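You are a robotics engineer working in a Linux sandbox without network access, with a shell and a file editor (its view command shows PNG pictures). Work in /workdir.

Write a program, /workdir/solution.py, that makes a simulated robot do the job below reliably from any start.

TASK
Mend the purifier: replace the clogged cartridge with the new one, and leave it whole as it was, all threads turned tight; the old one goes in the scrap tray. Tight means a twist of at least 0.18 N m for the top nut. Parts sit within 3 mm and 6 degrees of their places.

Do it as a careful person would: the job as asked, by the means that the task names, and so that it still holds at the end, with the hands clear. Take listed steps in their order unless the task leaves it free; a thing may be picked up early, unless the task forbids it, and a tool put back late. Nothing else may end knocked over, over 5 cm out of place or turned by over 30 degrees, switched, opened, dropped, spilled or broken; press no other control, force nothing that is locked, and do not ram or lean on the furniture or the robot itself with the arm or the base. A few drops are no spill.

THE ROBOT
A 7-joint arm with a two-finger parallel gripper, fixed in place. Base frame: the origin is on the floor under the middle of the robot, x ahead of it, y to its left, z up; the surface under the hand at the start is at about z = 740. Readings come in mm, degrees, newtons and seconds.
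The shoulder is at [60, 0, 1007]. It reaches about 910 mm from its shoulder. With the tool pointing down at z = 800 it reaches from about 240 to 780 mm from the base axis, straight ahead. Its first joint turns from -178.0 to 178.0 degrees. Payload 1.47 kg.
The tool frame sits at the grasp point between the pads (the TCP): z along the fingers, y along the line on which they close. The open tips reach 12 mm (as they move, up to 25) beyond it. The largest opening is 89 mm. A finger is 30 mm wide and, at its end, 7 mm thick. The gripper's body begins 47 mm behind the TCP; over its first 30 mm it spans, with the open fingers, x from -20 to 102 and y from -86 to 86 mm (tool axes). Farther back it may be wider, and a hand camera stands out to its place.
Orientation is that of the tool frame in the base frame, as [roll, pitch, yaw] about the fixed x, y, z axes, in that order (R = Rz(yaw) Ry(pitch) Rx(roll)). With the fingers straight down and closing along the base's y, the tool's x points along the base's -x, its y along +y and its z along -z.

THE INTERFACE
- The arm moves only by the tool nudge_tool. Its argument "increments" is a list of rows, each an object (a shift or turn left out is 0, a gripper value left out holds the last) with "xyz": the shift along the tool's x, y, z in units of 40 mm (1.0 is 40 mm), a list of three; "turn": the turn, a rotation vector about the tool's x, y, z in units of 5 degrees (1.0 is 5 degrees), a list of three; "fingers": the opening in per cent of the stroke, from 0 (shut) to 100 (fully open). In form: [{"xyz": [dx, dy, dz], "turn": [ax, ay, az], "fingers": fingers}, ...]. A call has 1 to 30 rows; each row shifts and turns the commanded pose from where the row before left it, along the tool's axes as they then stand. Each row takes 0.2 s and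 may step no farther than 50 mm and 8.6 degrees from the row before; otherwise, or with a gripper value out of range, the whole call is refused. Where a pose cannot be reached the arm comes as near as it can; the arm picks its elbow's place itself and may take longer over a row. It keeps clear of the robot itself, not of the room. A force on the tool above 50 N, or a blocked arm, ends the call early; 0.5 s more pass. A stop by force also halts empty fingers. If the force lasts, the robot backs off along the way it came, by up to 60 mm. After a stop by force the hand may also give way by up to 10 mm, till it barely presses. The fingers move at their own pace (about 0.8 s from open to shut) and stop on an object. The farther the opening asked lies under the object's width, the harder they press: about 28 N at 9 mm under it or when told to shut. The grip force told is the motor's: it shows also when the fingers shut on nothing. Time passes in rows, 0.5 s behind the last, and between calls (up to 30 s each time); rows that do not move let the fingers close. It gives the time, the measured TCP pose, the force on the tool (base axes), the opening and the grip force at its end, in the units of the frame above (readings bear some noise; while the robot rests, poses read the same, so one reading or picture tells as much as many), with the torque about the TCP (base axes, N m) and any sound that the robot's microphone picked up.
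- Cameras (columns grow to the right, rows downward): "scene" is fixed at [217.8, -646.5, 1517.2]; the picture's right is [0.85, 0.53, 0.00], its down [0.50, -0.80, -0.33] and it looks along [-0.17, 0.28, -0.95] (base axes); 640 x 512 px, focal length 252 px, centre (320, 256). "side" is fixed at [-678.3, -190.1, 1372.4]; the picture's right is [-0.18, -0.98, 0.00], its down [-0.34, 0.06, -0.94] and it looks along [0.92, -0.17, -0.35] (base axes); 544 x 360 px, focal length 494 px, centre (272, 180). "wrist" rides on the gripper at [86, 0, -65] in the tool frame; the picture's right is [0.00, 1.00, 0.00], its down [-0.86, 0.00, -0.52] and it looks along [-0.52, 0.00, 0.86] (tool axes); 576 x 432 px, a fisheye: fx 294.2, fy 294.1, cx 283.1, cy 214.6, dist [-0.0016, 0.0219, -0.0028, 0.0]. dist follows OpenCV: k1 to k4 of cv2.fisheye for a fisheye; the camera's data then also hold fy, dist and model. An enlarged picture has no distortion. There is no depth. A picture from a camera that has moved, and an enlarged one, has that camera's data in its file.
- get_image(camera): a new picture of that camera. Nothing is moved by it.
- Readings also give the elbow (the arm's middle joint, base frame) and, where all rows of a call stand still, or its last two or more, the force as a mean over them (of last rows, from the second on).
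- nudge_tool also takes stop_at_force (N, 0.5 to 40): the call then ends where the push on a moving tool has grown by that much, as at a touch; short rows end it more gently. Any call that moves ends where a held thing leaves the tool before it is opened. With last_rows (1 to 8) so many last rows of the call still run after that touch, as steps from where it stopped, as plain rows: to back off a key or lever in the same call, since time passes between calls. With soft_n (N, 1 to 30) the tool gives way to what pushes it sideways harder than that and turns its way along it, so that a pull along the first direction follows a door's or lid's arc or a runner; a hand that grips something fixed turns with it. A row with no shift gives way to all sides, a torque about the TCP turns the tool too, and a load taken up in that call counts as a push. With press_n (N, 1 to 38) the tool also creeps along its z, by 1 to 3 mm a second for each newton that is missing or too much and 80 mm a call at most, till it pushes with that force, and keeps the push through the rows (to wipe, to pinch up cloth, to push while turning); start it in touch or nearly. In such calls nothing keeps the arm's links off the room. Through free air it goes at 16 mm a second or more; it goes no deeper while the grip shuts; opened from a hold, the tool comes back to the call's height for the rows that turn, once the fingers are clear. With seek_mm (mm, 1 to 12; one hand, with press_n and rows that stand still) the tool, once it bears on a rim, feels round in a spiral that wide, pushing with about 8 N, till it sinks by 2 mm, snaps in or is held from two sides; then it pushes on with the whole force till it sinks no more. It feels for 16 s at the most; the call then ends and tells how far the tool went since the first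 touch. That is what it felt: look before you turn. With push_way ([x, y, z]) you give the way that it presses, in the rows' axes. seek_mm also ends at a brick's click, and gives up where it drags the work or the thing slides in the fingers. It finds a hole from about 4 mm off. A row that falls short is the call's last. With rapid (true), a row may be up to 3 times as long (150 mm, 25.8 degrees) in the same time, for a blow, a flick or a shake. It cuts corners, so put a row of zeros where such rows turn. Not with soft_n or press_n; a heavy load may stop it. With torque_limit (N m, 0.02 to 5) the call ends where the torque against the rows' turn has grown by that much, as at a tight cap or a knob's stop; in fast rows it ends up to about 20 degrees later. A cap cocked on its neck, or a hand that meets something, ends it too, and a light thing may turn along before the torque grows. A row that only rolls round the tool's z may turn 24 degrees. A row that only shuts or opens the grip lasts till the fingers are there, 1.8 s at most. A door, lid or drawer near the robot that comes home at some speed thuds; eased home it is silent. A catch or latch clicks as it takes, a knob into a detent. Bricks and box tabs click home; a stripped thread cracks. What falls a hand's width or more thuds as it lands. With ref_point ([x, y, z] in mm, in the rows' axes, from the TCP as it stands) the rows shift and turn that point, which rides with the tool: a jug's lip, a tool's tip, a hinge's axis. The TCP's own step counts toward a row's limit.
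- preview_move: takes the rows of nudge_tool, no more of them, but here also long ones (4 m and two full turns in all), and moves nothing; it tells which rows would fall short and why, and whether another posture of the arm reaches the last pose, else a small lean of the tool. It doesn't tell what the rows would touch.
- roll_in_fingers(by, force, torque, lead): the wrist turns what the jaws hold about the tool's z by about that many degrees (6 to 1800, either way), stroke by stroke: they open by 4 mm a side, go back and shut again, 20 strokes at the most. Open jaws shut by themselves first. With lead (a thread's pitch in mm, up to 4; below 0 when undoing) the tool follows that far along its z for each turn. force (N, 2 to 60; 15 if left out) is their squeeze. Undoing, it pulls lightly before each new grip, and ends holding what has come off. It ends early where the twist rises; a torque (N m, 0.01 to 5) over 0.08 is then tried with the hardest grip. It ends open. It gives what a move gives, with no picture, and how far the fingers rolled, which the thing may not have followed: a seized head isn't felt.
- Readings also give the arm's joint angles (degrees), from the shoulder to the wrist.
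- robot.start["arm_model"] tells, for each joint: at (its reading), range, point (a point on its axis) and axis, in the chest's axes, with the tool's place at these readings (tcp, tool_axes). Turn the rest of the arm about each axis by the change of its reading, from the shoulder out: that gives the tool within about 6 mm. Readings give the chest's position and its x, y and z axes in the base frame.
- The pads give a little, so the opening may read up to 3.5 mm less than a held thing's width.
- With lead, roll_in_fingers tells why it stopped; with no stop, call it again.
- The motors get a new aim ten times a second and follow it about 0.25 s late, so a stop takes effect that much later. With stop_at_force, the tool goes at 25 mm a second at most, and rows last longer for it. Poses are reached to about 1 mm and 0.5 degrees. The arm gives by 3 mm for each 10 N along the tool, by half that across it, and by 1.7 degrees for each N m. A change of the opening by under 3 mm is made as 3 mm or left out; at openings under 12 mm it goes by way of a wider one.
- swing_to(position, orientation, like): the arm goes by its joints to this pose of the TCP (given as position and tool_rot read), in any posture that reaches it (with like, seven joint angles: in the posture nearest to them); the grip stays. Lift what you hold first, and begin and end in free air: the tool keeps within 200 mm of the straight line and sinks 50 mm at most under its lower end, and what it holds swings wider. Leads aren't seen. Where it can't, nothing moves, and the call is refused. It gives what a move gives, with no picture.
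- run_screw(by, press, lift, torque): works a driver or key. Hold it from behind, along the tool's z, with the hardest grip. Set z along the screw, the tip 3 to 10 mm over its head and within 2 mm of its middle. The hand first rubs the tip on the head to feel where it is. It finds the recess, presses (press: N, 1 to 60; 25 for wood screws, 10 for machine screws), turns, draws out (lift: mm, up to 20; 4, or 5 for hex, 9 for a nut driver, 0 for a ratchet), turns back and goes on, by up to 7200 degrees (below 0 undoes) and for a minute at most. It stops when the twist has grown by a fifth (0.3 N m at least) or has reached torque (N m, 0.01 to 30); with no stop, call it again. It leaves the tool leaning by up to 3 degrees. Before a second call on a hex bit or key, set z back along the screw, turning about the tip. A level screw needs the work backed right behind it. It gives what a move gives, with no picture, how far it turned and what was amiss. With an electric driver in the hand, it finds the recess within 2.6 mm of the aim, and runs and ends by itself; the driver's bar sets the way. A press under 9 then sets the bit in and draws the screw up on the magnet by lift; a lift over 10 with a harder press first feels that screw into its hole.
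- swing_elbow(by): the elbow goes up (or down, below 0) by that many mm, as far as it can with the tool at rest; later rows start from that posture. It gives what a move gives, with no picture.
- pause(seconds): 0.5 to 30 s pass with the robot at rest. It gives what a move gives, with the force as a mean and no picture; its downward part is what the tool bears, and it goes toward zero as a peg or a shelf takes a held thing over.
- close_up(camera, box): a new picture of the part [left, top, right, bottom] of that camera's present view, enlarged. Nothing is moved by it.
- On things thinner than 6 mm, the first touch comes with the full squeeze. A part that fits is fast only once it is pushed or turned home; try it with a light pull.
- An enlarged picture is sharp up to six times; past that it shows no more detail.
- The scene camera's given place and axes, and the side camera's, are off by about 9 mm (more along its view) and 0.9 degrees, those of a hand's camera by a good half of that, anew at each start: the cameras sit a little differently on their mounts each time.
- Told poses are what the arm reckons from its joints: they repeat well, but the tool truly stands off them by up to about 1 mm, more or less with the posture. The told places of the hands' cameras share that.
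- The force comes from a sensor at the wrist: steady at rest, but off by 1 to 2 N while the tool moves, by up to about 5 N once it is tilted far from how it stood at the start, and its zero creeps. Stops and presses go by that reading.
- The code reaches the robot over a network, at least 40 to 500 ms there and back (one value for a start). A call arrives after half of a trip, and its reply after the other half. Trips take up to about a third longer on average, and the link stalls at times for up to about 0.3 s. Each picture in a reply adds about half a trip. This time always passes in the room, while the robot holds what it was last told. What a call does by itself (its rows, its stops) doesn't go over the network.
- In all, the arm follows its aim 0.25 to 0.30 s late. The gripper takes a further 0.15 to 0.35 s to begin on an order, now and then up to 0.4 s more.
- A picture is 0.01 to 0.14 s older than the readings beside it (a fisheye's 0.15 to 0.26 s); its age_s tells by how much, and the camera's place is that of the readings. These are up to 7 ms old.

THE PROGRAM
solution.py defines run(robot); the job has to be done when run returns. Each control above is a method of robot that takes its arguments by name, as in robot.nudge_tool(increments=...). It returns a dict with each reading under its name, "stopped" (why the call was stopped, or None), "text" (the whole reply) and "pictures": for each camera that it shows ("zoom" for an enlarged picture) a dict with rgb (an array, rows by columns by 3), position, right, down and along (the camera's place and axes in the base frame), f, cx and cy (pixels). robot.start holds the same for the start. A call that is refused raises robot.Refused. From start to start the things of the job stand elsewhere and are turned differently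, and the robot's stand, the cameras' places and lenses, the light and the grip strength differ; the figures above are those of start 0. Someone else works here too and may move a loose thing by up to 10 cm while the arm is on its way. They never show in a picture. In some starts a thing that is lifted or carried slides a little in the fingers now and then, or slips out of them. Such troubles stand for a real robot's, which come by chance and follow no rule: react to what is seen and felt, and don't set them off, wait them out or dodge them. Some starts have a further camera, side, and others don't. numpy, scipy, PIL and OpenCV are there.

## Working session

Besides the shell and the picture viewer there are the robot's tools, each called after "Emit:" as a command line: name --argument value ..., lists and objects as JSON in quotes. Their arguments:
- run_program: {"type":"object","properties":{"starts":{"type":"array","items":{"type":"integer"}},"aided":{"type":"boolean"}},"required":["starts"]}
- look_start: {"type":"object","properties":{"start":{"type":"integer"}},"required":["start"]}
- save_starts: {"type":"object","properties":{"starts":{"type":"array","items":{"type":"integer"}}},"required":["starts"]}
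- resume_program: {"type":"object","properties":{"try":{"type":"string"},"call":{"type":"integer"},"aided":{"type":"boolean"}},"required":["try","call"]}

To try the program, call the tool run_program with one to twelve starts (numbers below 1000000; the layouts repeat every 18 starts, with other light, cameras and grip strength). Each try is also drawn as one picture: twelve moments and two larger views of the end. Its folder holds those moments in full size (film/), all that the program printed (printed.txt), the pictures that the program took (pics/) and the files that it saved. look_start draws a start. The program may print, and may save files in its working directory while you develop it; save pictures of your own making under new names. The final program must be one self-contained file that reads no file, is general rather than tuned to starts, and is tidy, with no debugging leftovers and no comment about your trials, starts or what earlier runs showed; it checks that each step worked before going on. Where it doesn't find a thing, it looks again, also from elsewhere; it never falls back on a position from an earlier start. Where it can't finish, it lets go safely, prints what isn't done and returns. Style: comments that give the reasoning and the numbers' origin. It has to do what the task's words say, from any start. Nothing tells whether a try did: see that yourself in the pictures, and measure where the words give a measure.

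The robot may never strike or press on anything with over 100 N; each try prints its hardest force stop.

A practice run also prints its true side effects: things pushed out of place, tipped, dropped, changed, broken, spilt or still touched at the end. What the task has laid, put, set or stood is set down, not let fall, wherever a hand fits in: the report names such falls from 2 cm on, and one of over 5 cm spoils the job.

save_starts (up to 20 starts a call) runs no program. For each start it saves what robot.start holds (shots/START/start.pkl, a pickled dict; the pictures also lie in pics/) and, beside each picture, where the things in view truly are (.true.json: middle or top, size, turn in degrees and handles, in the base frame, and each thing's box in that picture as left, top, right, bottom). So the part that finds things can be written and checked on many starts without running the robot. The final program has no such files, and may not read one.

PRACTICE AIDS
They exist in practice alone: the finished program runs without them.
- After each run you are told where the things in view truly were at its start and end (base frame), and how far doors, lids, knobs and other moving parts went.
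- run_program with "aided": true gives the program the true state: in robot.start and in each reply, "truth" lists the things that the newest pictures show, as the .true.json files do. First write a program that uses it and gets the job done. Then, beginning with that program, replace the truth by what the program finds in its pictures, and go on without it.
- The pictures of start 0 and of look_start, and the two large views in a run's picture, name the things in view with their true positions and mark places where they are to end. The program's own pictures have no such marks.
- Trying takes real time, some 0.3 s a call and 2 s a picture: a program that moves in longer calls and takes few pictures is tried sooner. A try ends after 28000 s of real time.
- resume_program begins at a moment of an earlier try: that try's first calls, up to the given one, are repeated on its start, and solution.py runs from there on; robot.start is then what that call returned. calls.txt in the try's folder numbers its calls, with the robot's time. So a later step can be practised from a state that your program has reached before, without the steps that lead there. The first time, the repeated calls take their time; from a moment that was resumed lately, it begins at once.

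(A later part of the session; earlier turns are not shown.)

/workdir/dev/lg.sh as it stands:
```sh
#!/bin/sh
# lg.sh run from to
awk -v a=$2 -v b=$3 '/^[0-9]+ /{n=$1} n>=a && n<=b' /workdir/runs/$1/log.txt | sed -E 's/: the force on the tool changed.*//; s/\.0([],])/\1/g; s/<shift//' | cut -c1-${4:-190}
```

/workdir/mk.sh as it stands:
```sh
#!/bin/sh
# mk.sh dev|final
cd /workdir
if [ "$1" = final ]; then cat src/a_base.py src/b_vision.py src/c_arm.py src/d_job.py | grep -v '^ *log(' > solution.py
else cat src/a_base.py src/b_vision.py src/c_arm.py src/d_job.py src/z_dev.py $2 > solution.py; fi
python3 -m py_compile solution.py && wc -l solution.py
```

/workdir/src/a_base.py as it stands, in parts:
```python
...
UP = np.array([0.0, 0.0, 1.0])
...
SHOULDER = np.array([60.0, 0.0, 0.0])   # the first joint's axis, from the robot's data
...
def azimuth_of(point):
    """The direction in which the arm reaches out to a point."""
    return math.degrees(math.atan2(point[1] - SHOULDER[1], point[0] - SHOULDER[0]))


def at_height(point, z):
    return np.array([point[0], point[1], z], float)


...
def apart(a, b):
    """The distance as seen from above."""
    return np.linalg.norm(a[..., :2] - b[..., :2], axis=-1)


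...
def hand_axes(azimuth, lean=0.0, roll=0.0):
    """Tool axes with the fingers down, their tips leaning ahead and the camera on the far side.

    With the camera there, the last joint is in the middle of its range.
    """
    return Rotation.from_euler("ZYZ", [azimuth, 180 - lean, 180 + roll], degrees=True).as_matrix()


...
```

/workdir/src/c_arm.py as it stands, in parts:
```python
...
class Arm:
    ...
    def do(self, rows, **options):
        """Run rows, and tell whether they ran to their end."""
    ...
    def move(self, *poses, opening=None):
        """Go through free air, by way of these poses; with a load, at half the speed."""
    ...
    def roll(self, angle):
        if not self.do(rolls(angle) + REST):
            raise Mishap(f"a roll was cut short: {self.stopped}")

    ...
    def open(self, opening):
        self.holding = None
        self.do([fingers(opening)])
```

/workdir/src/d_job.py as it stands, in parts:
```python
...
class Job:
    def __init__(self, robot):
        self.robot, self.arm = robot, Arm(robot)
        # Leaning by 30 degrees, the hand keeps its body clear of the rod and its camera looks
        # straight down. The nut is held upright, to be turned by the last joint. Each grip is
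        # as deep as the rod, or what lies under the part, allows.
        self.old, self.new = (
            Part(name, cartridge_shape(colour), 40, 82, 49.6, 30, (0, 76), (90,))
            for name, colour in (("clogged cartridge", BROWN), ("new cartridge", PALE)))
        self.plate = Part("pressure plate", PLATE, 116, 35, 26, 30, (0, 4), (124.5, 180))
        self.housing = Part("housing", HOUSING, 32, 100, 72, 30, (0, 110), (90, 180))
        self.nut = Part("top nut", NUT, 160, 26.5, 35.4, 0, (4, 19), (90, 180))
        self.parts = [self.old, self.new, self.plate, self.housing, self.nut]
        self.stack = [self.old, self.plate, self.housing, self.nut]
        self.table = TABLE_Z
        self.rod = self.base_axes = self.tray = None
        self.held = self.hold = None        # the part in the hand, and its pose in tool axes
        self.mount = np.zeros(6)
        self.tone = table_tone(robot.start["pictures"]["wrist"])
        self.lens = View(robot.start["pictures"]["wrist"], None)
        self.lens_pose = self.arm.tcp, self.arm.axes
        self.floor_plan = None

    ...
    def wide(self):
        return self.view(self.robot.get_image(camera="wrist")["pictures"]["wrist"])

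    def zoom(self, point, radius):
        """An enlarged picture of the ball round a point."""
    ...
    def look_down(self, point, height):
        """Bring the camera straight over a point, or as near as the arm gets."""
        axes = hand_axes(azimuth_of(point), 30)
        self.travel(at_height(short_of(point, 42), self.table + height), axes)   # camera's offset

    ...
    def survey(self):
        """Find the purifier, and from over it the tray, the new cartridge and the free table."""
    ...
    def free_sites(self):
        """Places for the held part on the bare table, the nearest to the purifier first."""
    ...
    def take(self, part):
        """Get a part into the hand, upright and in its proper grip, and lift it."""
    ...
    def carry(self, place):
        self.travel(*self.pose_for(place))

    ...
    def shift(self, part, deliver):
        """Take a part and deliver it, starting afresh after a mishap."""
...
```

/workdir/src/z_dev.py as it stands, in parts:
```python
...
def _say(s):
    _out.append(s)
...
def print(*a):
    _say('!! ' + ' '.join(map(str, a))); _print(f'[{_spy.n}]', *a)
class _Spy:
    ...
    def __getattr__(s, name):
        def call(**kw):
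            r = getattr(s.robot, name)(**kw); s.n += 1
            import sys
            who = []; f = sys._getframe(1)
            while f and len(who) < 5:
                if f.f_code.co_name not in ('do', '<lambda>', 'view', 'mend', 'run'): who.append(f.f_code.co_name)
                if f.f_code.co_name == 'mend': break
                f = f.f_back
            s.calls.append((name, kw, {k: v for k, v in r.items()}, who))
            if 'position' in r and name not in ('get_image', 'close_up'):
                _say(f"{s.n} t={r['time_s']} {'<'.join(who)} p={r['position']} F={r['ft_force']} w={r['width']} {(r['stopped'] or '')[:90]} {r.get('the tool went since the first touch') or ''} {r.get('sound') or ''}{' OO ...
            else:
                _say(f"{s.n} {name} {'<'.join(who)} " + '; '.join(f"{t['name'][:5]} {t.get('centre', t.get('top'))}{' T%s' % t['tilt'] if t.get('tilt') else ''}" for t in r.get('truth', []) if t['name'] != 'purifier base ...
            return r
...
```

Emit:
run_program --starts '[4,5,6,8,9,10,11,12,13,14,15,16]' --aided true

```text
start 4: the program ran to its end; ended at 689 s after 155 calls; force stops 0; side effects: none; picture: runs/016_start4/film.png
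truly, at the start (base frame, mm): new cartridge middle [661.0, -229.0, 778.0], turned -34.0 degrees; pressure plate middle [658.0, 100.0, 866.0], turned -90.0 degrees; filter housing middle [658.0, 100.0, 836.0], turned -90.0 degrees; top nut middle [658.0, 100.0, 910.0], turned -90.0 degrees; clogged cartridge middle [658.0, 100.0, 818.0], turned -90.0 degrees; scrap tray top [658.0, 390.0, 744.0], turned -90.0 degrees
truly, at the end (base frame, mm): new cartridge middle [657.0, 100.0, 818.0], turned -3.0 degrees; pressure plate middle [658.0, 100.0, 866.0], turned -92.0 degrees; filter housing middle [657.0, 101.0, 836.0], turned -89.0 degrees; top nut middle [657.0, 100.0, 910.0], turned -127.0 degrees; clogged cartridge middle [657.0, 389.0, 782.0], turned -67.0 degrees; scrap tray top [658.0, 390.0, 744.0], turned -90.0 degrees; purifier base middle [668.0, 50.0, 825.0], turned -90.0 degrees; leaflet middle [902.0, 171.0, 873.0], turned -101.0 degrees; scrap tray middle [658.0, 390.0, 752.0], turned -90.0 degrees
[155] The purifier is mended.
calls 155, real 1208 s

start 5: the program ran to its end; ended at 652 s after 153 calls; force stops 0; side effects: none; picture: runs/016_start5/film.png
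truly, at the start (base frame, mm): new cartridge middle [713.0, -331.0, 778.0], turned -122.0 degrees; pressure plate middle [658.0, 0.0, 866.0], turned -90.0 degrees; filter housing middle [658.0, 0.0, 836.0], turned -90.0 degrees; top nut middle [658.0, 0.0, 910.0], turned -90.0 degrees; clogged cartridge middle [658.0, 0.0, 818.0], turned -90.0 degrees; scrap tray top [658.0, 290.0, 744.0], turned -90.0 degrees
truly, at the end (base frame, mm): new cartridge middle [657.0, 1.0, 818.0], turned -99.0 degrees; filter housing middle [658.0, 1.0, 836.0], turned -90.0 degrees; top nut middle [658.0, 0.0, 910.0], turned 47.0 degrees; clogged cartridge middle [657.0, 292.0, 782.0], turned -57.0 degrees; scrap tray top [658.0, 290.0, 744.0], turned -90.0 degrees; purifier base middle [668.0, -50.0, 825.0], turned -90.0 degrees; scrap tray middle [658.0, 290.0, 752.0], turned -90.0 degrees; leaflet middle [990.0, 86.0, 873.0], turned -82.0 degrees
[153] The purifier is mended.
calls 153, real 1044 s

start 6: the program ran to its end; ended at 703 s after 164 calls; force stops 0; side effects: none; picture: runs/016_start6/film.png
truly, at the start (base frame, mm): new cartridge middle [126.0, -536.0, 778.0], turned -58.0 degrees; pressure plate middle [395.0, -536.0, 866.0], turned -135.0 degrees; filter housing middle [395.0, -536.0, 836.0], turned -135.0 degrees; top nut middle [395.0, -536.0, 910.0], turned -135.0 degrees; clogged cartridge middle [395.0, -536.0, 818.0], turned -135.0 degrees; scrap tray top [600.0, -331.0, 744.0], turned -135.0 degrees; purifier base middle [366.0, -579.0, 825.0], turned -135.0 degrees
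truly, at the end (base frame, mm): new cartridge middle [394.0, -536.0, 818.0], turned -27.0 degrees; filter housing middle [395.0, -537.0, 836.0], turned -136.0 degrees; top nut middle [395.0, -536.0, 910.0], turned -167.0 degrees; clogged cartridge middle [600.0, -331.0, 782.0], turned -110.0 degrees; scrap tray top [600.0, -331.0, 744.0], turned -135.0 degrees; purifier base middle [366.0, -579.0, 825.0], turned -135.0 degrees; leaflet middle [615.0, -745.0, 873.0], turned -125.0 degrees; scrap tray middle [600.0, -331.0, 752.0], turned -135.0 degrees
[52] pressure plate: it slipped out of the fingers
[164] The purifier is mended.
calls 164, real 1162 s

start 8: the program ran to its end; ended at 522 s after 150 calls; force stops 0; side effects: none; picture: runs/016_start8/film.png
truly, at the start (base frame, mm): new cartridge middle [503.0, -534.0, 778.0], turned 144.0 degrees; pressure plate middle [608.0, -250.0, 866.0], turned -90.0 degrees; filter housing middle [608.0, -250.0, 836.0], turned -90.0 degrees; top nut middle [608.0, -250.0, 910.0], turned -90.0 degrees; clogged cartridge middle [608.0, -250.0, 818.0], turned -90.0 degrees; scrap tray top [608.0, 40.0, 744.0], turned -90.0 degrees
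truly, at the end (base frame, mm): new cartridge middle [608.0, -250.0, 818.0], turned 170.0 degrees; pressure plate middle [608.0, -250.0, 866.0], turned -82.0 degrees; filter housing middle [472.0, -265.0, 776.0], turned -49.0 degrees; top nut middle [609.0, -110.0, 750.0], turned -84.0 degrees; clogged cartridge middle [612.0, 39.0, 782.0], turned -62.0 degrees; scrap tray top [608.0, 40.0, 744.0], turned -90.0 degrees
[104] pressure plate: the pressure plate is not where it was
[135] housing: it slipped out of the fingers
[150] Not done: the housing was not found
calls 150, real 826 s

start 9: the program ran to its end; ended at 653 s after 156 calls; force stops 0; side effects: none; picture: runs/016_start9/film.png
truly, at the start (base frame, mm): new cartridge middle [239.0, -801.0, 778.0], turned -85.0 degrees; pressure plate middle [395.0, -536.0, 866.0], turned -135.0 degrees; filter housing middle [395.0, -536.0, 836.0], turned -135.0 degrees; top nut middle [395.0, -536.0, 910.0], turned -135.0 degrees; clogged cartridge middle [395.0, -536.0, 818.0], turned -135.0 degrees; scrap tray top [600.0, -331.0, 744.0], turned -135.0 degrees
truly, at the end (base frame, mm): new cartridge middle [395.0, -535.0, 818.0], turned -66.0 degrees; pressure plate middle [395.0, -536.0, 866.0], turned -134.0 degrees; filter housing middle [395.0, -536.0, 836.0], turned -134.0 degrees; top nut middle [395.0, -536.0, 910.0], turned -166.0 degrees; clogged cartridge middle [602.0, -331.0, 782.0], turned -108.0 degrees; scrap tray top [600.0, -331.0, 744.0], turned -135.0 degrees; purifier base middle [366.0, -579.0, 825.0], turned -135.0 degrees; leaflet middle [586.0, -696.0, 873.0], turned -122.0 degrees; scrap tray middle [600.0, -331.0, 752.0], turned -135.0 degrees
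[156] The purifier is mended.
calls 156, real 1150 s

start 10: the program ran to its end; ended at 684 s after 164 calls; force stops 0; side effects: none; picture: runs/016_start10/film.png
truly, at the start (base frame, mm): new cartridge middle [470.0, -223.0, 778.0], turned -62.0 degrees; pressure plate middle [658.0, 100.0, 866.0], turned -90.0 degrees; filter housing middle [658.0, 100.0, 836.0], turned -90.0 degrees; top nut middle [658.0, 100.0, 910.0], turned -90.0 degrees; clogged cartridge middle [658.0, 100.0, 818.0], turned -90.0 degrees; scrap tray top [658.0, 390.0, 744.0], turned -90.0 degrees
truly, at the end (base frame, mm): new cartridge middle [659.0, 101.0, 818.0], turned -34.0 degrees; pressure plate middle [658.0, 101.0, 866.0], turned -91.0 degrees; filter housing middle [659.0, 101.0, 836.0], turned -91.0 degrees; top nut middle [658.0, 100.0, 910.0], turned -132.0 degrees; clogged cartridge middle [658.0, 391.0, 782.0], turned -67.0 degrees; scrap tray top [658.0, 390.0, 744.0], turned -90.0 degrees; purifier base middle [668.0, 49.0, 825.0], turned -90.0 degrees; leaflet middle [900.0, 173.0, 873.0], turned -102.0 degrees; scrap tray middle [658.0, 390.0, 752.0], turned -90.0 degrees
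[84] new cartridge: the new cartridge is not where it was
[164] The purifier is mended.
calls 164, real 1144 s

start 11: the program ran to its end; ended at 714 s after 185 calls; force stops 0; side effects: none; picture: runs/016_start11/film.png
truly, at the start (base frame, mm): new cartridge middle [239.0, -592.0, 778.0], turned -168.0 degrees; pressure plate middle [430.0, -571.0, 866.0], turned -135.0 degrees; filter housing middle [430.0, -571.0, 836.0], turned -135.0 degrees; top nut middle [430.0, -571.0, 910.0], turned -135.0 degrees; clogged cartridge middle [430.0, -571.0, 818.0], turned -135.0 degrees; scrap tray top [635.0, -366.0, 744.0], turned -135.0 degrees
truly, at the end (base frame, mm): new cartridge middle [430.0, -571.0, 818.0], turned -123.0 degrees; pressure plate middle [430.0, -571.0, 866.0], turned -129.0 degrees; filter housing middle [430.0, -570.0, 836.0], turned -138.0 degrees; top nut middle [430.0, -571.0, 910.0], turned -167.0 degrees; clogged cartridge middle [636.0, -367.0, 782.0], turned -111.0 degrees; scrap tray top [635.0, -366.0, 744.0], turned -135.0 degrees; purifier base middle [401.0, -614.0, 825.0], turned -135.0 degrees; leaflet middle [741.0, -701.0, 873.0], turned -139.0 degrees; scrap tray middle [635.0, -366.0, 752.0], turned -135.0 degrees
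[84] new cartridge: it slipped out of the fingers
[116] pressure plate: it slipped out of the fingers
[143] housing: it slipped out of the fingers
[185] The purifier is mended.
calls 185, real 1192 s

start 12: the program ran to its end; ended at 691 s after 158 calls; force stops 0; side effects: none; picture: runs/016_start12/film.png
truly, at the start (base frame, mm): new cartridge middle [245.0, -629.0, 778.0], turned 10.0 degrees; pressure plate middle [430.0, -501.0, 866.0], turned -135.0 degrees; filter housing middle [430.0, -501.0, 836.0], turned -135.0 degrees; top nut middle [430.0, -501.0, 910.0], turned -135.0 degrees; clogged cartridge middle [430.0, -501.0, 818.0], turned -135.0 degrees; scrap tray top [635.0, -296.0, 744.0], turned -135.0 degrees; purifier base middle [401.0, -543.0, 825.0], turned -135.0 degrees
truly, at the end (base frame, mm): new cartridge middle [430.0, -501.0, 818.0], turned 30.0 degrees; pressure plate middle [431.0, -500.0, 866.0], turned -132.0 degrees; filter housing middle [429.0, -501.0, 836.0], turned -135.0 degrees; top nut middle [430.0, -500.0, 910.0], turned -163.0 degrees; clogged cartridge middle [634.0, -296.0, 782.0], turned -108.0 degrees; scrap tray top [635.0, -296.0, 744.0], turned -135.0 degrees; purifier base middle [401.0, -543.0, 825.0], turned -135.0 degrees; leaflet middle [699.0, -636.0, 873.0], turned -151.0 degrees; scrap tray middle [635.0, -296.0, 752.0], turned -135.0 degrees
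[158] The purifier is mended.
calls 158, real 1247 s

start 13: the program ran to its end; ended at 679 s after 160 calls; force stops 0; side effects: none; picture: runs/016_start13/film.png
truly, at the start (base frame, mm): new cartridge middle [204.0, -651.0, 778.0], turned -138.0 degrees; pressure plate middle [465.0, -536.0, 866.0], turned -135.0 degrees; filter housing middle [465.0, -536.0, 836.0], turned -135.0 degrees; top nut middle [465.0, -536.0, 910.0], turned -135.0 degrees; clogged cartridge middle [465.0, -536.0, 818.0], turned -135.0 degrees; scrap tray top [670.0, -331.0, 744.0], turned -135.0 degrees
truly, at the end (base frame, mm): new cartridge middle [465.0, -536.0, 818.0], turned -113.0 degrees; pressure plate middle [465.0, -537.0, 866.0], turned -124.0 degrees; filter housing middle [465.0, -536.0, 836.0], turned -135.0 degrees; top nut middle [465.0, -536.0, 910.0], turned -160.0 degrees; clogged cartridge middle [669.0, -330.0, 782.0], turned -111.0 degrees; scrap tray top [670.0, -331.0, 744.0], turned -135.0 degrees; purifier base middle [437.0, -579.0, 825.0], turned -135.0 degrees; leaflet middle [590.0, -808.0, 873.0], turned -142.0 degrees; scrap tray middle [670.0, -331.0, 752.0], turned -135.0 degrees
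[52] pressure plate: it slipped out of the fingers
[160] The purifier is mended.
calls 160, real 1118 s

start 14: the program ran to its end; ended at 660 s after 158 calls; force stops 0; side effects: none; picture: runs/016_start14/film.png
truly, at the start (base frame, mm): new cartridge middle [134.0, -687.0, 778.0], turned -55.0 degrees; filter housing middle [394.0, -536.0, 836.0], turned -135.0 degrees; top nut middle [394.0, -536.0, 910.0], turned -135.0 degrees; clogged cartridge middle [394.0, -536.0, 818.0], turned -135.0 degrees; scrap tray top [600.0, -331.0, 744.0], turned -135.0 degrees
truly, at the end (base frame, mm): new cartridge middle [394.0, -536.0, 818.0], turned -29.0 degrees; filter housing middle [394.0, -536.0, 836.0], turned -128.0 degrees; top nut middle [394.0, -536.0, 910.0], turned -171.0 degrees; clogged cartridge middle [597.0, -330.0, 782.0], turned -110.0 degrees; scrap tray top [600.0, -331.0, 744.0], turned -135.0 degrees; purifier base middle [366.0, -579.0, 825.0], turned -135.0 degrees; leaflet middle [621.0, -616.0, 873.0], turned -128.0 degrees; scrap tray middle [600.0, -331.0, 752.0], turned -135.0 degrees
[115] housing: the housing is not where it was
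[158] The purifier is mended.
calls 158, real 1150 s

start 15: the program ran to its end; ended at 410 s after 97 calls; force stops 0; side effects: none; picture: runs/016_start15/film.png
truly, at the start (base frame, mm): new cartridge middle [773.0, 265.0, 778.0], turned 136.0 degrees; pressure plate middle [607.0, 395.0, 866.0], turned -45.0 degrees; filter housing middle [607.0, 395.0, 836.0], turned -45.0 degrees; top nut middle [607.0, 395.0, 910.0], turned -45.0 degrees; clogged cartridge middle [607.0, 395.0, 818.0], turned -45.0 degrees; scrap tray top [402.0, 600.0, 744.0], turned -45.0 degrees
truly, at the end (base frame, mm): new cartridge middle [773.0, 265.0, 778.0], turned 136.0 degrees; pressure plate middle [607.0, 115.0, 750.0], turned -68.0 degrees; filter housing middle [447.0, 394.0, 804.0], turned -35.0 degrees; top nut middle [566.0, 255.0, 750.0], turned 33.0 degrees; clogged cartridge middle [299.0, 459.0, 765.0], turned -37.0 degrees; scrap tray top [402.0, 600.0, 744.0], turned -45.0 degrees
[22] top nut: it slipped out of the fingers
[82] clogged cartridge: it slipped out of the fingers
[97] Not done: the clogged cartridge was not found
calls 97, real 667 s

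start 16: the program ran to its end; ended at 653 s after 151 calls; force stops 0; side effects: none; picture: runs/016_start16/film.png
truly, at the start (base frame, mm): new cartridge middle [603.0, -47.0, 778.0], turned -121.0 degrees; pressure plate middle [658.0, 200.0, 866.0], turned -90.0 degrees; filter housing middle [658.0, 200.0, 836.0], turned -90.0 degrees; top nut middle [658.0, 200.0, 910.0], turned -90.0 degrees; clogged cartridge middle [658.0, 200.0, 818.0], turned -90.0 degrees; scrap tray top [658.0, 490.0, 744.0], turned -90.0 degrees
truly, at the end (base frame, mm): new cartridge middle [657.0, 201.0, 818.0], turned -97.0 degrees; pressure plate middle [657.0, 201.0, 866.0], turned -89.0 degrees; filter housing middle [657.0, 201.0, 836.0], turned -86.0 degrees; top nut middle [657.0, 200.0, 910.0], turned -119.0 degrees; clogged cartridge middle [657.0, 491.0, 782.0], turned -69.0 degrees; scrap tray top [658.0, 490.0, 744.0], turned -90.0 degrees; purifier base middle [668.0, 150.0, 825.0], turned -89.0 degrees; leaflet middle [924.0, 153.0, 873.0], turned -71.0 degrees; scrap tray middle [658.0, 490.0, 752.0], turned -90.0 degrees
[151] The purifier is mended.
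calls 151, real 1094 s
```

```bash
cd /workdir && for s in 4 5 6 8 9 10 11 12 13 14 15 16; do echo "== $s: gaps $(grep -h '  gap' runs/016_start$s/log.txt | awk '{printf "%s%s ", substr($2,1,1), $NF}') | roll $(grep -h '  roll' runs/016_start$s/log.txt | awk '{printf "%d ", $2}') | seeks $(grep -c 'seek<' runs/016_start$s/log.txt)"; grep -B2 -h 'left the tool' runs/016_start$s/log.txt | grep -E '^[0-9]+ t=' | sed -E 's/stopped in//; s/: the held.*//; s/F=\[[^]]*\]//' | cut -c1-110; done; grep -h "  hold" runs/016*/log.txt | awk '{ms=$0; sub(/.*\| moved/,"",ms); a=$0; sub(/\|.*/,"",a); sub(/.*m=/,"",a); b=ms; sub(/.*m=/,"",b); if (b-a>0.1 || a<0.5) print}' | cut -c1-130
```

```text
== 4: gaps t0.88 h-0.55 p-0.12 c-0.06 n-0.29 p0.05 h8.05 h-0.12 t0.70  | roll -890 -720 -720 1060 900 216  | seeks 2
== 5: gaps t1.27 h-0.15 p-0.08 c1.06 n-0.14 p0.25 h0.10 t-0.00  | roll -890 -720 -550 1070 910 183  | seeks 0
== 6: gaps t2.70 h0.16 p0.05 c6.04 n0.69 p0.15 h-0.07 t0.30  | roll -890 -710 -720 1070 900 207  | seeks 0
52 t=296.6 move<travel<carry<put_aside<shift p=[376.8, -258.8, 952.9]  w=0.0  row 13
== 8: gaps t9.21 h-0.05 p-0.19 c-0.07 n-0.06 p-0.24  | roll -900 -710 -710  | seeks 0
133 t=483.1 close<pick<take<shift p=[466.5, -251.4, 840.3]  w=72.0   
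134 t=485.4 feel<pick<take<shift p=[466.4, -251.6, 845.6]  w=72.0   
135 t=489.2 move<travel<carry<thread_on<shift p=[538.2, -217.9, 1020.9]  w=0.0  row 13
== 9: gaps t4.00 h-0.43 p-0.35 c-0.13 n-0.14 p0.12 h0.15 t0.50  | roll -890 -710 -720 1070 900 207  | seeks 0
== 10: gaps t1.82 h-0.16 p-0.04 c0.08 n0.04 p0.32 h0.12 t0.30  | roll -890 -720 -720 1060 900 218  | seeks 0
== 11: gaps t2.06 h0.17 p-0.11 c0.30 n-0.16 p0.01 h-0.32 t0.40  | roll -890 -710 -720 1060 910 205  | seeks 0
82 t=352.2 close<pick<take<shift p=[240.3, -592.0, 821.6]  w=49.3   
83 t=354.2 feel<pick<take<shift p=[239.9, -591.8, 827.9]  w=49.3   
84 t=355.9 move<travel<carry<thread_on<shift p=[240.3, -591.2, 939.7]  w=28.6  row 6
114 t=409.0 close<pick<take<shift p=[431.8, -289.9, 775.3]  w=25.2   
115 t=411.1 feel<pick<take<shift p=[431.9, -290.0, 780.6]  w=25.2   
116 t=414.2 move<travel<carry<thread_on<shift p=[413.9, -386.3, 956.9]  w=0.0  row 13
141 t=457.5 close<pick<take<shift p=[292.3, -451.4, 839.5]  w=70.7   
142 t=459.6 feel<pick<take<shift p=[292.1, -450.7, 845.0]  w=70.7   
143 t=462.2 move<travel<carry<thread_on<shift p=[315.6, -464.5, 1020.7]  w=57.1  row 10
== 12: gaps t1.80 h-0.02 p-0.14 c-0.09 n0.06 p18.62 p-0.45 h0.14 t3.30 t0.30  | roll -890 -710 -720 1070 900 206  | seeks 4
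== 13: gaps t2.97 h0.07 p-0.02 c-0.01 n0.01 p-0.30 h-0.15 t-0.00  | roll -890 -710 -720 1070 900 206  | seeks 0
52 t=291.6 move<travel<carry<put_aside<shift p=[406.1, -245.0, 954.1]  w=0.0  row 15
== 14: gaps t2.95 h-0.08 p-0.14 c4.76 n-0.04 p-0.32 h-0.03 t0.00  | roll -890 -710 -720 1070 900 214  | seeks 0
== 15: gaps t0.70 h0.10 p0.04  | roll -890 -720 -720  | seeks 0
20 t=234.6 close<pick<take<shift p=[607.0, 394.2, 941.2]  w=34.8   
21 t=237.0 feel<pick<take<shift p=[606.8, 394.2, 947.3]  w=34.8   
22 t=241.2 move<travel<carry<put_aside<shift p=[530.8, 269.4, 946.8]  w=0.0  row 17
82 t=377.1 move<travel<carry<scrap<shift p=[329.4, 468.6, 1002.5]  w=29.2  row 16
== 16: gaps t2.15 h0.63 p-0.07 c-0.29 n-0.20 p0.05 h-0.25 t0.50  | roll -890 -720 -720 1070 900 207  | seeks 0
  hold new cartridge: same d=[ 1.2 -0.3 -0. ] tip=0.0 m=0.70 | moved d=[ 0.1 -0.3 -0.4] tip=-0.8 m=0.80
  hold top nut: same d=[-1.6 -0.4  0.9] tip=0.0 m=0.41 | moved d=[ 0.3 -0.4 -0.4] tip=2.4 m=0.63
  hold clogged cartridge: same d=[-0.6 -0.4  0.9] tip=0.0 m=0.38 | moved d=[-3.8 -0.7  4.2] tip=-0.7 m=0.85
  hold top nut: same d=[-0.9  0.3  0.4] tip=0.0 m=0.39 | moved d=[ 0.4  0.5 -0.4] tip=2.6 m=0.55
  hold new cartridge: same d=[ 0.3  0.9 -0.4] tip=0.0 m=0.72 | moved d=[-0.7  0.9 -0.8] tip=-0.8 m=0.83
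  hold top nut: same d=[-0.5  0.5 -0.7] tip=0.0 m=0.49 | moved d=[ 0.3  0.4 -1.3] tip=2.4 m=0.54
  hold top nut: same d=[-1.1 -0.5  0.5] tip=0.0 m=0.45 | moved d=[-2.4 -0.5  1.5] tip=1.0 m=0.50
  hold top nut: same d=[-2.2  0.4  1.1] tip=0.0 m=0.44 | moved d=[ 0.9  0.5 -0.8] tip=2.2 m=0.61
  hold top nut: same d=[-1.1 -0.1  0.7] tip=0.0 m=0.45 | moved d=[-1.5 -0.9  0.8] tip=1.1 m=0.49
  hold top nut: same d=[-1.5  0.1  0.8] tip=0.0 m=0.46 | moved d=[ 0.5 -0.5 -0.7] tip=2.4 m=0.59
  hold top nut: same d=[-1.5 -0.3  1.3] tip=0.0 m=0.39 | moved d=[ 0.6 -0.7 -0.4] tip=2.5 m=0.56
```

```bash
cd /workdir && cat > dev/x2.py <<'EOF'

def _run(robot):
    job = Job(robot); arm = job.arm
    rng = np.random.default_rng(int(abs(robot.start['pictures']['scene']['position'][0]) * 10))
    job.survey()
    for part in (job.nut, job.housing, job.plate):
        job.shift(part, job.put_aside)
    marks = []
    names = {job.nut: 'top nut', job.housing: 'filter housing', job.plate: 'pressure plate', job.old: 'clogged cartridge', job.new: 'new cartridge'}
    for part in (job.old, job.housing, job.new, job.plate, job.nut):
        try:
            flip = rng.random() < (0.3 if part in (job.old, job.new) else 0.6)
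            if part is job.nut: part.lean = 45 if flip else 0
            job.take(part)
            site = next(s for s in job.free_sites() if apart(s, job.rod) > 170 and apart(s, SHOULDER) > 520)
            az = azimuth_of(site)
            job.carry(site + 200 * UP)
            arm.move((site + 260 * UP, hand_axes(az, 60)))
            arm.move((site + 200 * UP, hand_axes(az, 95)))
            if flip: arm.roll(165)
            job.held = None; arm.open(88)
            if flip: arm.roll(-165)
            arm.move((site + 300 * UP, hand_axes(az, 60)))
            arm.do([{}] * 10)
            job.look_down(site, 430)
            r = robot.get_image(camera='wrist'); n430 = robot.n
            t = [t for t in r['truth'] if t['name'] == names[part]]
            if not t: part.foot = None; _say('not in view'); continue
            t = t[0]; c = np.array(t['centre']); _say(str(t))
            part.foot = at_height(c, job.table)
            job.look_down(c, 260); job.wide(); n260 = robot.n
            job.look_down(c, 215); job.zoom(c, part.height / 2 + 45); nz = robot.n
            marks.append((part.name, t, n430, n260, nz))
        except (Mishap, Stuck, StopIteration) as e:
            print(part.name, repr(e)); job.held = None; arm.open(88)
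    pickle.dump(dict(marks=marks, mount=job.mount, tone=job.tone, rod=job.rod, base_axes=job.base_axes), open('marks.pkl', 'wb'))
EOF
./mk.sh dev dev/x2.py
```

```text
1283 solution.py
```

Emit:
run_program --starts '[0,1,2,3,4,5,7,9,10,12,16,17]' --aided true

```text
start 0: the program ran to its end; ended at 442 s after 140 calls; force stops 1, the hardest at 62 N; side effects: purifier old on the floor; purifier old was dropped, not set down; picture: runs/017_start0/film.png
truly, at the start (base frame, mm): new cartridge middle [208.0, -639.0, 778.0], turned 14.0 degrees; pressure plate middle [465.0, -465.0, 866.0], turned -135.0 degrees; filter housing middle [465.0, -465.0, 836.0], turned -135.0 degrees; top nut middle [465.0, -465.0, 910.0], turned -135.0 degrees; clogged cartridge middle [465.0, -465.0, 818.0], turned -135.0 degrees; scrap tray top [670.0, -260.0, 744.0], turned -135.0 degrees
truly, at the end (base frame, mm): new cartridge middle [111.0, -621.0, 778.0], turned 11.0 degrees; pressure plate middle [206.0, -484.0, 750.0], turned -159.0 degrees; filter housing middle [236.0, -396.0, 804.0], turned -136.0 degrees; top nut middle [302.0, -389.0, 750.0], turned -139.0 degrees; clogged cartridge middle [441.0, 526.0, 25.0], turned 58.0 degrees; scrap tray top [672.0, -261.0, 744.0], turned -136.0 degrees; purifier base middle [437.0, -508.0, 825.0], turned -135.0 degrees
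[87] housing Mishap('the housing is not where it was')
[117] pressure plate Mishap('a move was cut short: stopped in row 2: the force on the tool passed its limit at 62 N (the readings are from after the stop); the commanded pose is now the measured one')
calls 140, real 595 s

start 1: the program ran to its end; ended at 500 s after 161 calls; force stops 0; side effects: purifier old was dropped, not set down; picture: runs/017_start1/film.png
truly, at the start (base frame, mm): new cartridge middle [231.0, -473.0, 778.0], turned 99.0 degrees; pressure plate middle [394.0, -607.0, 866.0], turned -135.0 degrees; filter housing middle [394.0, -607.0, 836.0], turned -135.0 degrees; top nut middle [394.0, -607.0, 910.0], turned -135.0 degrees; clogged cartridge middle [394.0, -607.0, 818.0], turned -135.0 degrees; scrap tray top [600.0, -402.0, 744.0], turned -135.0 degrees
truly, at the end (base frame, mm): new cartridge middle [519.0, -241.0, 765.0], turned 65.0 degrees; pressure plate middle [-52.0, -574.0, 756.0], turned 148.0 degrees; filter housing middle [174.0, -548.0, 804.0], turned -157.0 degrees; top nut middle [374.0, -297.0, 750.0], turned -130.0 degrees; clogged cartridge middle [636.0, -552.0, 765.0], turned 84.0 degrees; scrap tray top [599.0, -402.0, 744.0], turned -135.0 degrees; scrap tray middle [599.0, -402.0, 752.0], turned -135.0 degrees; purifier base middle [366.0, -649.0, 825.0], turned -135.0 degrees
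[88] housing Mishap('the housing is not where it was')
calls 161, real 666 s

start 2: the program ran to its end; ended at 302 s after 62 calls; force stops 0; side effects: none; picture: runs/017_start2/film.png
truly, at the start (base frame, mm): new cartridge middle [673.0, -275.0, 778.0], turned -101.0 degrees; pressure plate middle [658.0, -50.0, 866.0], turned -90.0 degrees; filter housing middle [658.0, -50.0, 836.0], turned -90.0 degrees; top nut middle [658.0, -50.0, 910.0], turned -90.0 degrees; clogged cartridge middle [658.0, -50.0, 818.0], turned -90.0 degrees; scrap tray top [658.0, 240.0, 744.0], turned -90.0 degrees; purifier base middle [668.0, -100.0, 825.0], turned -90.0 degrees
truly, at the end (base frame, mm): new cartridge middle [673.0, -275.0, 778.0], turned -101.0 degrees; pressure plate middle [658.0, -50.0, 866.0], turned -90.0 degrees; filter housing middle [658.0, -49.0, 869.0], turned -84.0 degrees; top nut middle [538.0, 30.0, 750.0], turned -105.0 degrees; clogged cartridge middle [658.0, -50.0, 818.0], turned -90.0 degrees; scrap tray top [658.0, 240.0, 744.0], turned -90.0 degrees
[24] top nut: it slipped out of the fingers
[47] housing: it slipped out of the fingers
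[62] Traceback (most recent call last):
  File "solution.py", line 854, in locate
    seen = self.search(finder, self.rod if part.foot is None else part.foot, part.name)
  File "solution.py", line 833, in search
    raise Stuck(f"the {name} was not found")
<run_path>.Stuck: the housing was not found

calls 62, real 456 s

start 3: the program ran to its end; ended at 488 s after 164 calls; force stops 0; side effects: purifier old was dropped, not set down; picture: runs/017_start3/film.png
truly, at the start (base frame, mm): new cartridge middle [507.0, -514.0, 778.0], turned -133.0 degrees; pressure plate middle [607.0, -324.0, 866.0], turned -135.0 degrees; filter housing middle [607.0, -324.0, 836.0], turned -135.0 degrees; top nut middle [607.0, -324.0, 910.0], turned -135.0 degrees; clogged cartridge middle [607.0, -324.0, 818.0], turned -135.0 degrees; scrap tray top [812.0, -119.0, 744.0], turned -135.0 degrees
truly, at the end (base frame, mm): new cartridge middle [721.0, 26.0, 765.0], turned -104.0 degrees; pressure plate middle [697.0, -239.0, 756.0], turned 113.0 degrees; filter housing middle [356.0, -367.0, 804.0], turned -153.0 degrees; top nut middle [556.0, -332.0, 782.0], turned 38.0 degrees; clogged cartridge middle [423.0, -610.0, 765.0], turned -163.0 degrees; scrap tray top [812.0, -119.0, 744.0], turned -135.0 degrees; purifier base middle [578.0, -367.0, 825.0], turned -135.0 degrees; scrap tray middle [812.0, -119.0, 752.0], turned -135.0 degrees; leaflet middle [831.0, -498.0, 873.0], turned -144.0 degrees
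[163] top nut Mishap('a move was cut short: stopped in row 16: the arm was blocked; the commanded pose is now the measured one')
calls 164, real 646 s

start 4: the program ran to its end; ended at 550 s after 183 calls; force stops 0; side effects: purifier old was dropped, not set down; picture: runs/017_start4/film.png
truly, at the start (base frame, mm): new cartridge middle [661.0, -229.0, 778.0], turned -34.0 degrees; pressure plate middle [658.0, 100.0, 866.0], turned -90.0 degrees; filter housing middle [658.0, 100.0, 836.0], turned -90.0 degrees; top nut middle [658.0, 100.0, 910.0], turned -90.0 degrees; clogged cartridge middle [658.0, 100.0, 818.0], turned -90.0 degrees; scrap tray top [658.0, 390.0, 744.0], turned -90.0 degrees
truly, at the end (base frame, mm): new cartridge middle [609.0, -269.0, 778.0], turned -38.0 degrees; pressure plate middle [901.0, -64.0, 751.0], turned 21.0 degrees; filter housing middle [613.0, 554.0, 776.0], turned -15.0 degrees; top nut middle [505.0, -80.0, 750.0], turned -130.0 degrees; clogged cartridge middle [544.0, 337.0, 778.0], turned -66.0 degrees; scrap tray top [675.0, 378.0, 744.0], turned -95.0 degrees; purifier base middle [668.0, 50.0, 825.0], turned -90.0 degrees
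[37] housing: the housing is stuck
calls 183, real 724 s

start 5: the program ran to its end; ended at 215 s after 21 calls; force stops 0; side effects: purifier nut is still touched; picture: runs/017_start5/film.png
truly, at the start (base frame, mm): new cartridge middle [713.0, -331.0, 778.0], turned -122.0 degrees; pressure plate middle [658.0, 0.0, 866.0], turned -90.0 degrees; filter housing middle [658.0, 0.0, 836.0], turned -90.0 degrees; top nut middle [658.0, 0.0, 910.0], turned -90.0 degrees; clogged cartridge middle [658.0, 0.0, 818.0], turned -90.0 degrees; scrap tray top [658.0, 290.0, 744.0], turned -90.0 degrees
truly, at the end (base frame, mm): new cartridge middle [713.0, -331.0, 778.0], turned -122.0 degrees; filter housing middle [658.0, 0.0, 836.0], turned -90.0 degrees; top nut middle [658.0, 0.0, 928.0], turned -90.0 degrees; clogged cartridge middle [658.0, 0.0, 818.0], turned -90.0 degrees; scrap tray top [658.0, 290.0, 744.0], turned -90.0 degrees; purifier base middle [668.0, -50.0, 825.0], turned -90.0 degrees; scrap tray middle [658.0, 290.0, 752.0], turned -90.0 degrees; leaflet middle [990.0, 86.0, 873.0], turned -82.0 degrees
[21] top nut: the place is out of reach
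[21] top nut: the place is out of reach
[21] top nut: the place is out of reach
[21] top nut: the place is out of reach
[21] top nut: the place is out of reach
[21] top nut: the place is out of reach
[21] top nut: the place is out of reach
[21] top nut: the place is out of reach
[21] Traceback (most recent call last):
  File "solution.py", line 1254, in _run
    job.shift(part, job.put_aside)
    ~~~~~~~~~^^^^^^^^^^^^^^^^^^^^^
  File "solution.py", line 1172, in shift
    raise Stuck(f"the {part.name} could not be moved")
<run_path>.Stuck: the top nut could not be moved

calls 21, real 377 s

start 7: the program ran to its end; ended at 362 s after 85 calls; force stops 0; side effects: purifier scrap was pushed out of place; purifier old was dropped, not set down; picture: runs/017_start7/film.png
truly, at the start (base frame, mm): new cartridge middle [718.0, -246.0, 778.0], turned 154.0 degrees; pressure plate middle [708.0, 50.0, 866.0], turned -90.0 degrees; filter housing middle [708.0, 50.0, 836.0], turned -90.0 degrees; top nut middle [708.0, 50.0, 910.0], turned -90.0 degrees; clogged cartridge middle [708.0, 50.0, 818.0], turned -90.0 degrees; scrap tray top [708.0, 340.0, 744.0], turned -90.0 degrees
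truly, at the end (base frame, mm): new cartridge middle [718.0, -246.0, 778.0], turned 154.0 degrees; pressure plate middle [567.0, -150.0, 750.0], turned -112.0 degrees; filter housing middle [548.0, -11.0, 804.0], turned -97.0 degrees; top nut middle [588.0, 129.0, 750.0], turned -83.0 degrees; clogged cartridge middle [153.0, -168.0, 70.0], turned -158.0 degrees; scrap tray top [759.0, 350.0, 744.0], turned -69.0 degrees
[84] Traceback (most recent call last):
           ~~~~~~~~~~~~^^
Refused: it found no way there; nothing moved

calls 84, real 511 s

start 9: the program ran to its end; ended at 346 s after 84 calls; force stops 0; side effects: purifier old was dropped, not set down; picture: runs/017_start9/film.png
truly, at the start (base frame, mm): new cartridge middle [239.0, -801.0, 778.0], turned -85.0 degrees; pressure plate middle [395.0, -536.0, 866.0], turned -135.0 degrees; filter housing middle [395.0, -536.0, 836.0], turned -135.0 degrees; top nut middle [395.0, -536.0, 910.0], turned -135.0 degrees; clogged cartridge middle [395.0, -536.0, 818.0], turned -135.0 degrees; scrap tray top [600.0, -331.0, 744.0], turned -135.0 degrees
truly, at the end (base frame, mm): new cartridge middle [239.0, -801.0, 778.0], turned -85.0 degrees; pressure plate middle [134.0, -555.0, 750.0], turned -159.0 degrees; filter housing middle [253.0, -477.0, 804.0], turned -145.0 degrees; top nut middle [395.0, -396.0, 750.0], turned -125.0 degrees; clogged cartridge middle [346.0, -211.0, 765.0], turned -75.0 degrees; scrap tray top [600.0, -331.0, 744.0], turned -135.0 degrees; scrap tray middle [600.0, -331.0, 752.0], turned -135.0 degrees
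[83] Traceback (most recent call last):
           ~~~~~~~~~~~~^^
Refused: it found no way there; nothing moved

calls 83, real 505 s

start 10: the program ran to its end; ended at 442 s after 145 calls; force stops 0; side effects: purifier housing is still touched; purifier old was dropped, not set down; picture: runs/017_start10/film.png
truly, at the start (base frame, mm): new cartridge middle [470.0, -223.0, 778.0], turned -62.0 degrees; pressure plate middle [658.0, 100.0, 866.0], turned -90.0 degrees; filter housing middle [658.0, 100.0, 836.0], turned -90.0 degrees; top nut middle [658.0, 100.0, 910.0], turned -90.0 degrees; clogged cartridge middle [658.0, 100.0, 818.0], turned -90.0 degrees; scrap tray top [658.0, 390.0, 744.0], turned -90.0 degrees
truly, at the end (base frame, mm): new cartridge middle [713.0, -286.0, 765.0], turned -112.0 degrees; pressure plate middle [812.0, -124.0, 750.0], turned -126.0 degrees; filter housing middle [519.0, 47.0, 804.0], turned -95.0 degrees; top nut middle [610.0, 197.0, 750.0], turned -85.0 degrees; clogged cartridge middle [548.0, 343.0, 778.0], turned -64.0 degrees; scrap tray top [658.0, 390.0, 744.0], turned -90.0 degrees; purifier base middle [668.0, 50.0, 825.0], turned -90.0 degrees; scrap tray middle [658.0, 390.0, 752.0], turned -90.0 degrees; leaflet middle [900.0, 173.0, 873.0], turned -102.0 degrees
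[90] housing Mishap('the housing is stuck')
[144] top nut Mishap('the top nut is not where it was')
calls 145, real 636 s

start 12: the program ran to its end; ended at 462 s after 141 calls; force stops 0; side effects: purifier old was dropped, not set down; picture: runs/017_start12/film.png
truly, at the start (base frame, mm): new cartridge middle [245.0, -629.0, 778.0], turned 10.0 degrees; pressure plate middle [430.0, -501.0, 866.0], turned -135.0 degrees; filter housing middle [430.0, -501.0, 836.0], turned -135.0 degrees; top nut middle [430.0, -501.0, 910.0], turned -135.0 degrees; clogged cartridge middle [430.0, -501.0, 818.0], turned -135.0 degrees; scrap tray top [635.0, -296.0, 744.0], turned -135.0 degrees; purifier base middle [401.0, -543.0, 825.0], turned -135.0 degrees
truly, at the end (base frame, mm): new cartridge middle [263.0, -559.0, 778.0], turned -3.0 degrees; pressure plate middle [-127.0, -578.0, 750.0], turned 79.0 degrees; filter housing middle [-79.0, -701.0, 776.0], turned 170.0 degrees; top nut middle [82.0, -616.0, 750.0], turned -173.0 degrees; clogged cartridge middle [626.0, -159.0, 778.0], turned -92.0 degrees; scrap tray top [635.0, -296.0, 744.0], turned -135.0 degrees; purifier base middle [401.0, -543.0, 825.0], turned -135.0 degrees
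[105] new cartridge Mishap('the new cartridge is not where it was')
[140] top nut Mishap('a move was cut short: stopped in row 21: the arm was blocked; the commanded pose is now the measured one')
calls 141, real 590 s

start 16: the program ran to its end; ended at 391 s after 109 calls; force stops 0; side effects: purifier old was dropped, not set down; picture: runs/017_start16/film.png
truly, at the start (base frame, mm): new cartridge middle [603.0, -47.0, 778.0], turned -121.0 degrees; pressure plate middle [658.0, 200.0, 866.0], turned -90.0 degrees; filter housing middle [658.0, 200.0, 836.0], turned -90.0 degrees; top nut middle [658.0, 200.0, 910.0], turned -90.0 degrees; clogged cartridge middle [658.0, 200.0, 818.0], turned -90.0 degrees; scrap tray top [658.0, 490.0, 744.0], turned -90.0 degrees
truly, at the end (base frame, mm): new cartridge middle [603.0, -47.0, 778.0], turned -121.0 degrees; pressure plate middle [516.0, 380.0, 750.0], turned -66.0 degrees; filter housing middle [492.0, -147.0, 804.0], turned -99.0 degrees; top nut middle [518.0, 241.0, 750.0], turned -78.0 degrees; clogged cartridge middle [458.0, 540.0, 765.0], turned -34.0 degrees; scrap tray top [658.0, 490.0, 744.0], turned -90.0 degrees; purifier base middle [668.0, 150.0, 825.0], turned -90.0 degrees
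[14] top nut: the top nut is not where it was
[17] top nut: the top nut is not where it was
[108] Traceback (most recent call last):
           ~~~~~~~~~~~~^^
Refused: it found no way there; nothing moved

calls 108, real 575 s

start 17: the program ran to its end; ended at 502 s after 168 calls; force stops 0; side effects: purifier old was dropped, not set down; purifier new was dropped, not set down; purifier housing was dropped, not set down; picture: runs/017_start17/film.png
truly, at the start (base frame, mm): new cartridge middle [534.0, -209.0, 778.0], turned 169.0 degrees; pressure plate middle [708.0, -150.0, 866.0], turned -90.0 degrees; filter housing middle [708.0, -150.0, 836.0], turned -90.0 degrees; top nut middle [708.0, -150.0, 910.0], turned -90.0 degrees; clogged cartridge middle [708.0, -150.0, 818.0], turned -90.0 degrees; scrap tray top [708.0, 140.0, 744.0], turned -90.0 degrees
truly, at the end (base frame, mm): new cartridge middle [702.0, -401.0, 765.0], turned -121.0 degrees; pressure plate middle [532.0, -400.0, 756.0], turned -112.0 degrees; filter housing middle [442.0, -694.0, 776.0], turned -126.0 degrees; top nut middle [512.0, 31.0, 750.0], turned -81.0 degrees; clogged cartridge middle [713.0, 173.0, 769.0], turned -92.0 degrees; scrap tray top [708.0, 138.0, 744.0], turned -91.0 degrees; scrap tray middle [708.0, 138.0, 752.0], turned -91.0 degrees; purifier base middle [718.0, -200.0, 825.0], turned -90.0 degrees
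calls 168, real 681 s
```

```bash
cd /workdir && echo 0; dev/lg.sh 017_start0 83 87 150 | grep -v -E '^[0-9]+ (get_image)'| cut -c1-230; dev/lg.sh 017_start0 112 117 150; echo 4; dev/lg.sh 017_start4 32 45 130|grep -v close_up; echo 10; dev/lg.sh 017_start10 84 90 150; echo 16; dev/lg.sh 017_start16 9 22 130 | grep -v close_up
```

```text
0
83 close_up zoom<_run<<module><_run_code<_run_module_as_main new c [208, -639, 778]; press [206, -484, 750]; filte [326, -406, 804]; top n [446, -325,
84 t=349.2 move<travel<look_down<search<locate p=[302, -369.7, 998.1] F=[0.1, 0.4, -0.5] w=88.7   
  find [ 326.7 -404.7  738.8] 1.00
86 t=351.5 move<travel<pick<take<_run p=[326.3, -404.2, 912.5] F=[0.1, 0.4, -0.4] w=88.7   
87 close_up zoom<sight<pick<take<_run new c [208, -639, 778]; press [206, -484, 750]; filte [237, -395, 804]; top n [446, -325, 750]; clogg [441, 526,
  find None
!! housing Mishap('the housing is not where it was')
112 t=392.7 move<travel<look_down<search<locate p=[194.5, -443.5, 999.3] F=[0, 0.1, -0.2] w=87.6   
113 get_image wide<search<locate<take<_run new c [111, -621, 778]; press [206, -484, 750]; filte [237, -395, 804]; top n [446, -325, 750]; clogg [441,
  find [ 206.6 -483.9  738.8] 0.84
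114 t=395.4 move<travel<pick<take<_run p=[209.9, -485.7, 812.3] F=[-1.7, 0, 15.8] w=41.7   
115 close_up zoom<sight<pick<take<_run new c [111, -621, 778]; press [206, -484, 750]; filte [237, -397, 805] T1; top n [446, -325, 750]; clogg [441, 
  find [ 206.5 -483.8  738.8] 0.90
116 t=397.0 move<settle<pick<take<_run p=[214.9, -489.6, 814] F=[-9.6, -5.2, 42.5] w=41.7   
117 t=398.0 move<settle<pick<take<_run p=[217.5, -491.7, 813.2] F=[-0.7, -0.3, 1.8] w=41.7 stopped in row 2: the force on the tool passed its limit at
!! pressure plate Mishap('a move was cut short: stopped in row 2: the force on the tool passed its limit at 62 N (the readings are from after the stop
4
32 t=251.4 move<settle<pick<take p=[659.6, 99.5, 943.5] F=[0.7, 0, 1.2] w=87.9   
33 t=255.9 feel<pick<take<_run p=[659.4, 98.8, 871] F=[0.6, 0, 1.2] w=87.9   
34 t=258.0 close<pick<take<_run p=[659.3, 99.2, 871.4] F=[1.6, 2.7, 3.3] w=70.7   
35 t=260.2 feel<pick<take<_run p=[658.7, 99.6, 874.6] F=[1.8, 2.9, -0.9] w=70.7   
36 t=261.6 open<release<pick<take p=[659.5, 98.2, 876.5] F=[0.5, 0.1, 1.2] w=87.1   
37 t=263.2 move<release<pick<take p=[658.6, 98.4, 947.7] F=[0.5, 0.3, 1] w=87.1   
!! housing: the housing is stuck
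38 t=264.2 open<_run<<module><_run_code p=[658.6, 98.4, 947.4] F=[0.3, 0.2, 0.9] w=87.1   
39 t=265.9 move<travel<look_down<search<locate p=[617.5, 92.7, 999.3] F=[0.7, 0.1, 0.9] w=87.1   
40 get_image wide<search<locate<take new c [661, -229, 778]; press [658, 100, 866]; filte [658, 99, 836]; top n [538, 179, 750]; c
  find None
  find [659.5  99.  771.2] 0.81
41 t=268.5 move<travel<pick<take p=[660, 99.3, 955.4] F=[0.5, 0, 0.9] w=87.1   
  find [659.3  98.8 771.2] 0.88
43 t=270.4 move<settle<pick<take p=[658.8, 98.6, 943.3] F=[0.7, 0.1, 0.8] w=87.1   
44 t=275.0 feel<pick<take<_run p=[659.5, 98.6, 870.6] F=[0.6, 0.1, 1.2] w=87.1   
45 t=277.1 close<pick<take<_run p=[659.6, 99.4, 870.9] F=[2, 2.5, 1] w=70.7   
10
84 close_up zoom<sight<pick<take<_run new c [470, -223, 778]; press [579, -99, 750]; filte [518, 41, 804]; top n [537, 180, 750]; clogg [548, 343, 778
  find [518.2  41.9 739. ] 0.88
85 t=340.8 move<settle<pick<take<_run p=[518.4, 42.1, 899.9] F=[0.8, -0.1, -0.6] w=88.3   
86 t=345.2 feel<pick<take<_run<<module> p=[518, 41.8, 839.4] F=[0.8, -0.2, -0.8] w=88.3   
87 t=346.9 close<pick<take<_run<<module> p=[518, 41.9, 839.6] F=[0.9, -0.5, -0.4] w=70.9   
88 t=348.9 feel<pick<take<_run<<module> p=[518.9, 38.1, 845.2] F=[1.4, -3.1, -2.2] w=70.9   
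89 t=351.5 open<release<pick<take<_run p=[517.4, 45.2, 845.8] F=[1.3, -1.6, -0.6] w=87.2   
90 t=352.9 move<release<pick<take<_run p=[517.7, 41.9, 917.5] F=[0.8, -0.3, -0.5] w=87.2   
!! housing Mishap('the housing is stuck')
16
10 t=16.2 roll<confirm<survey<_run<<module> p=[641.5, 187, 955.7] F=[0.1, -0.3, -0.1] w=88.8   
12 t=18.5 roll<confirm<survey<_run<<module> p=[641.2, 186.8, 955.2] F=[-0.1, 0.2, -0.2] w=88.8   
  calibrate [658.5 200.  739.8] 0.74 [-7.4, -0.24, -13.41, -0.04, 0.1, -0.01]
  find_tray [658.5 485.  743.8]
  find [605.1 -47.7 739.8] 0.81
13 t=21.5 move<travel<pick<take p=[659.3, 200.1, 964.1] F=[0.1, -0.2, -0.2] w=52.1   
  find None
  find [658.4 199.9 739.8] 0.58
!! top nut: the top nut is not where it was
15 t=23.4 open<_run<<module><_run_code p=[659.2, 200.1, 964.3] F=[0.1, -0.2, -0.1] w=88.1   
16 t=24.8 move<travel<pick<take p=[657.9, 199.9, 964.3] F=[-0.2, 0, -0.1] w=52.1   
  find None
  find [658.4 199.8 739.8] 0.49
!! top nut: the top nut is not where it was
18 t=26.7 open<_run<<module><_run_code p=[657.8, 199.4, 964.4] F=[-0.2, -0.4, -0.1] w=88.1   
19 t=28.1 move<travel<pick<take p=[658.6, 200.5, 963.6] F=[-0.1, -0.5, 0.2] w=52.1   
  find [658.9 200.3 899.8] 0.54
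21 t=29.7 move<settle<pick<take p=[658.1, 199.8, 952.1] F=[0.1, 0.1, 0.3] w=52.1   
22 t=32.7 feel<pick<take<_run p=[658.6, 200.2, 926.5] F=[0.3, -0.3, 0.4] w=52.1   
```

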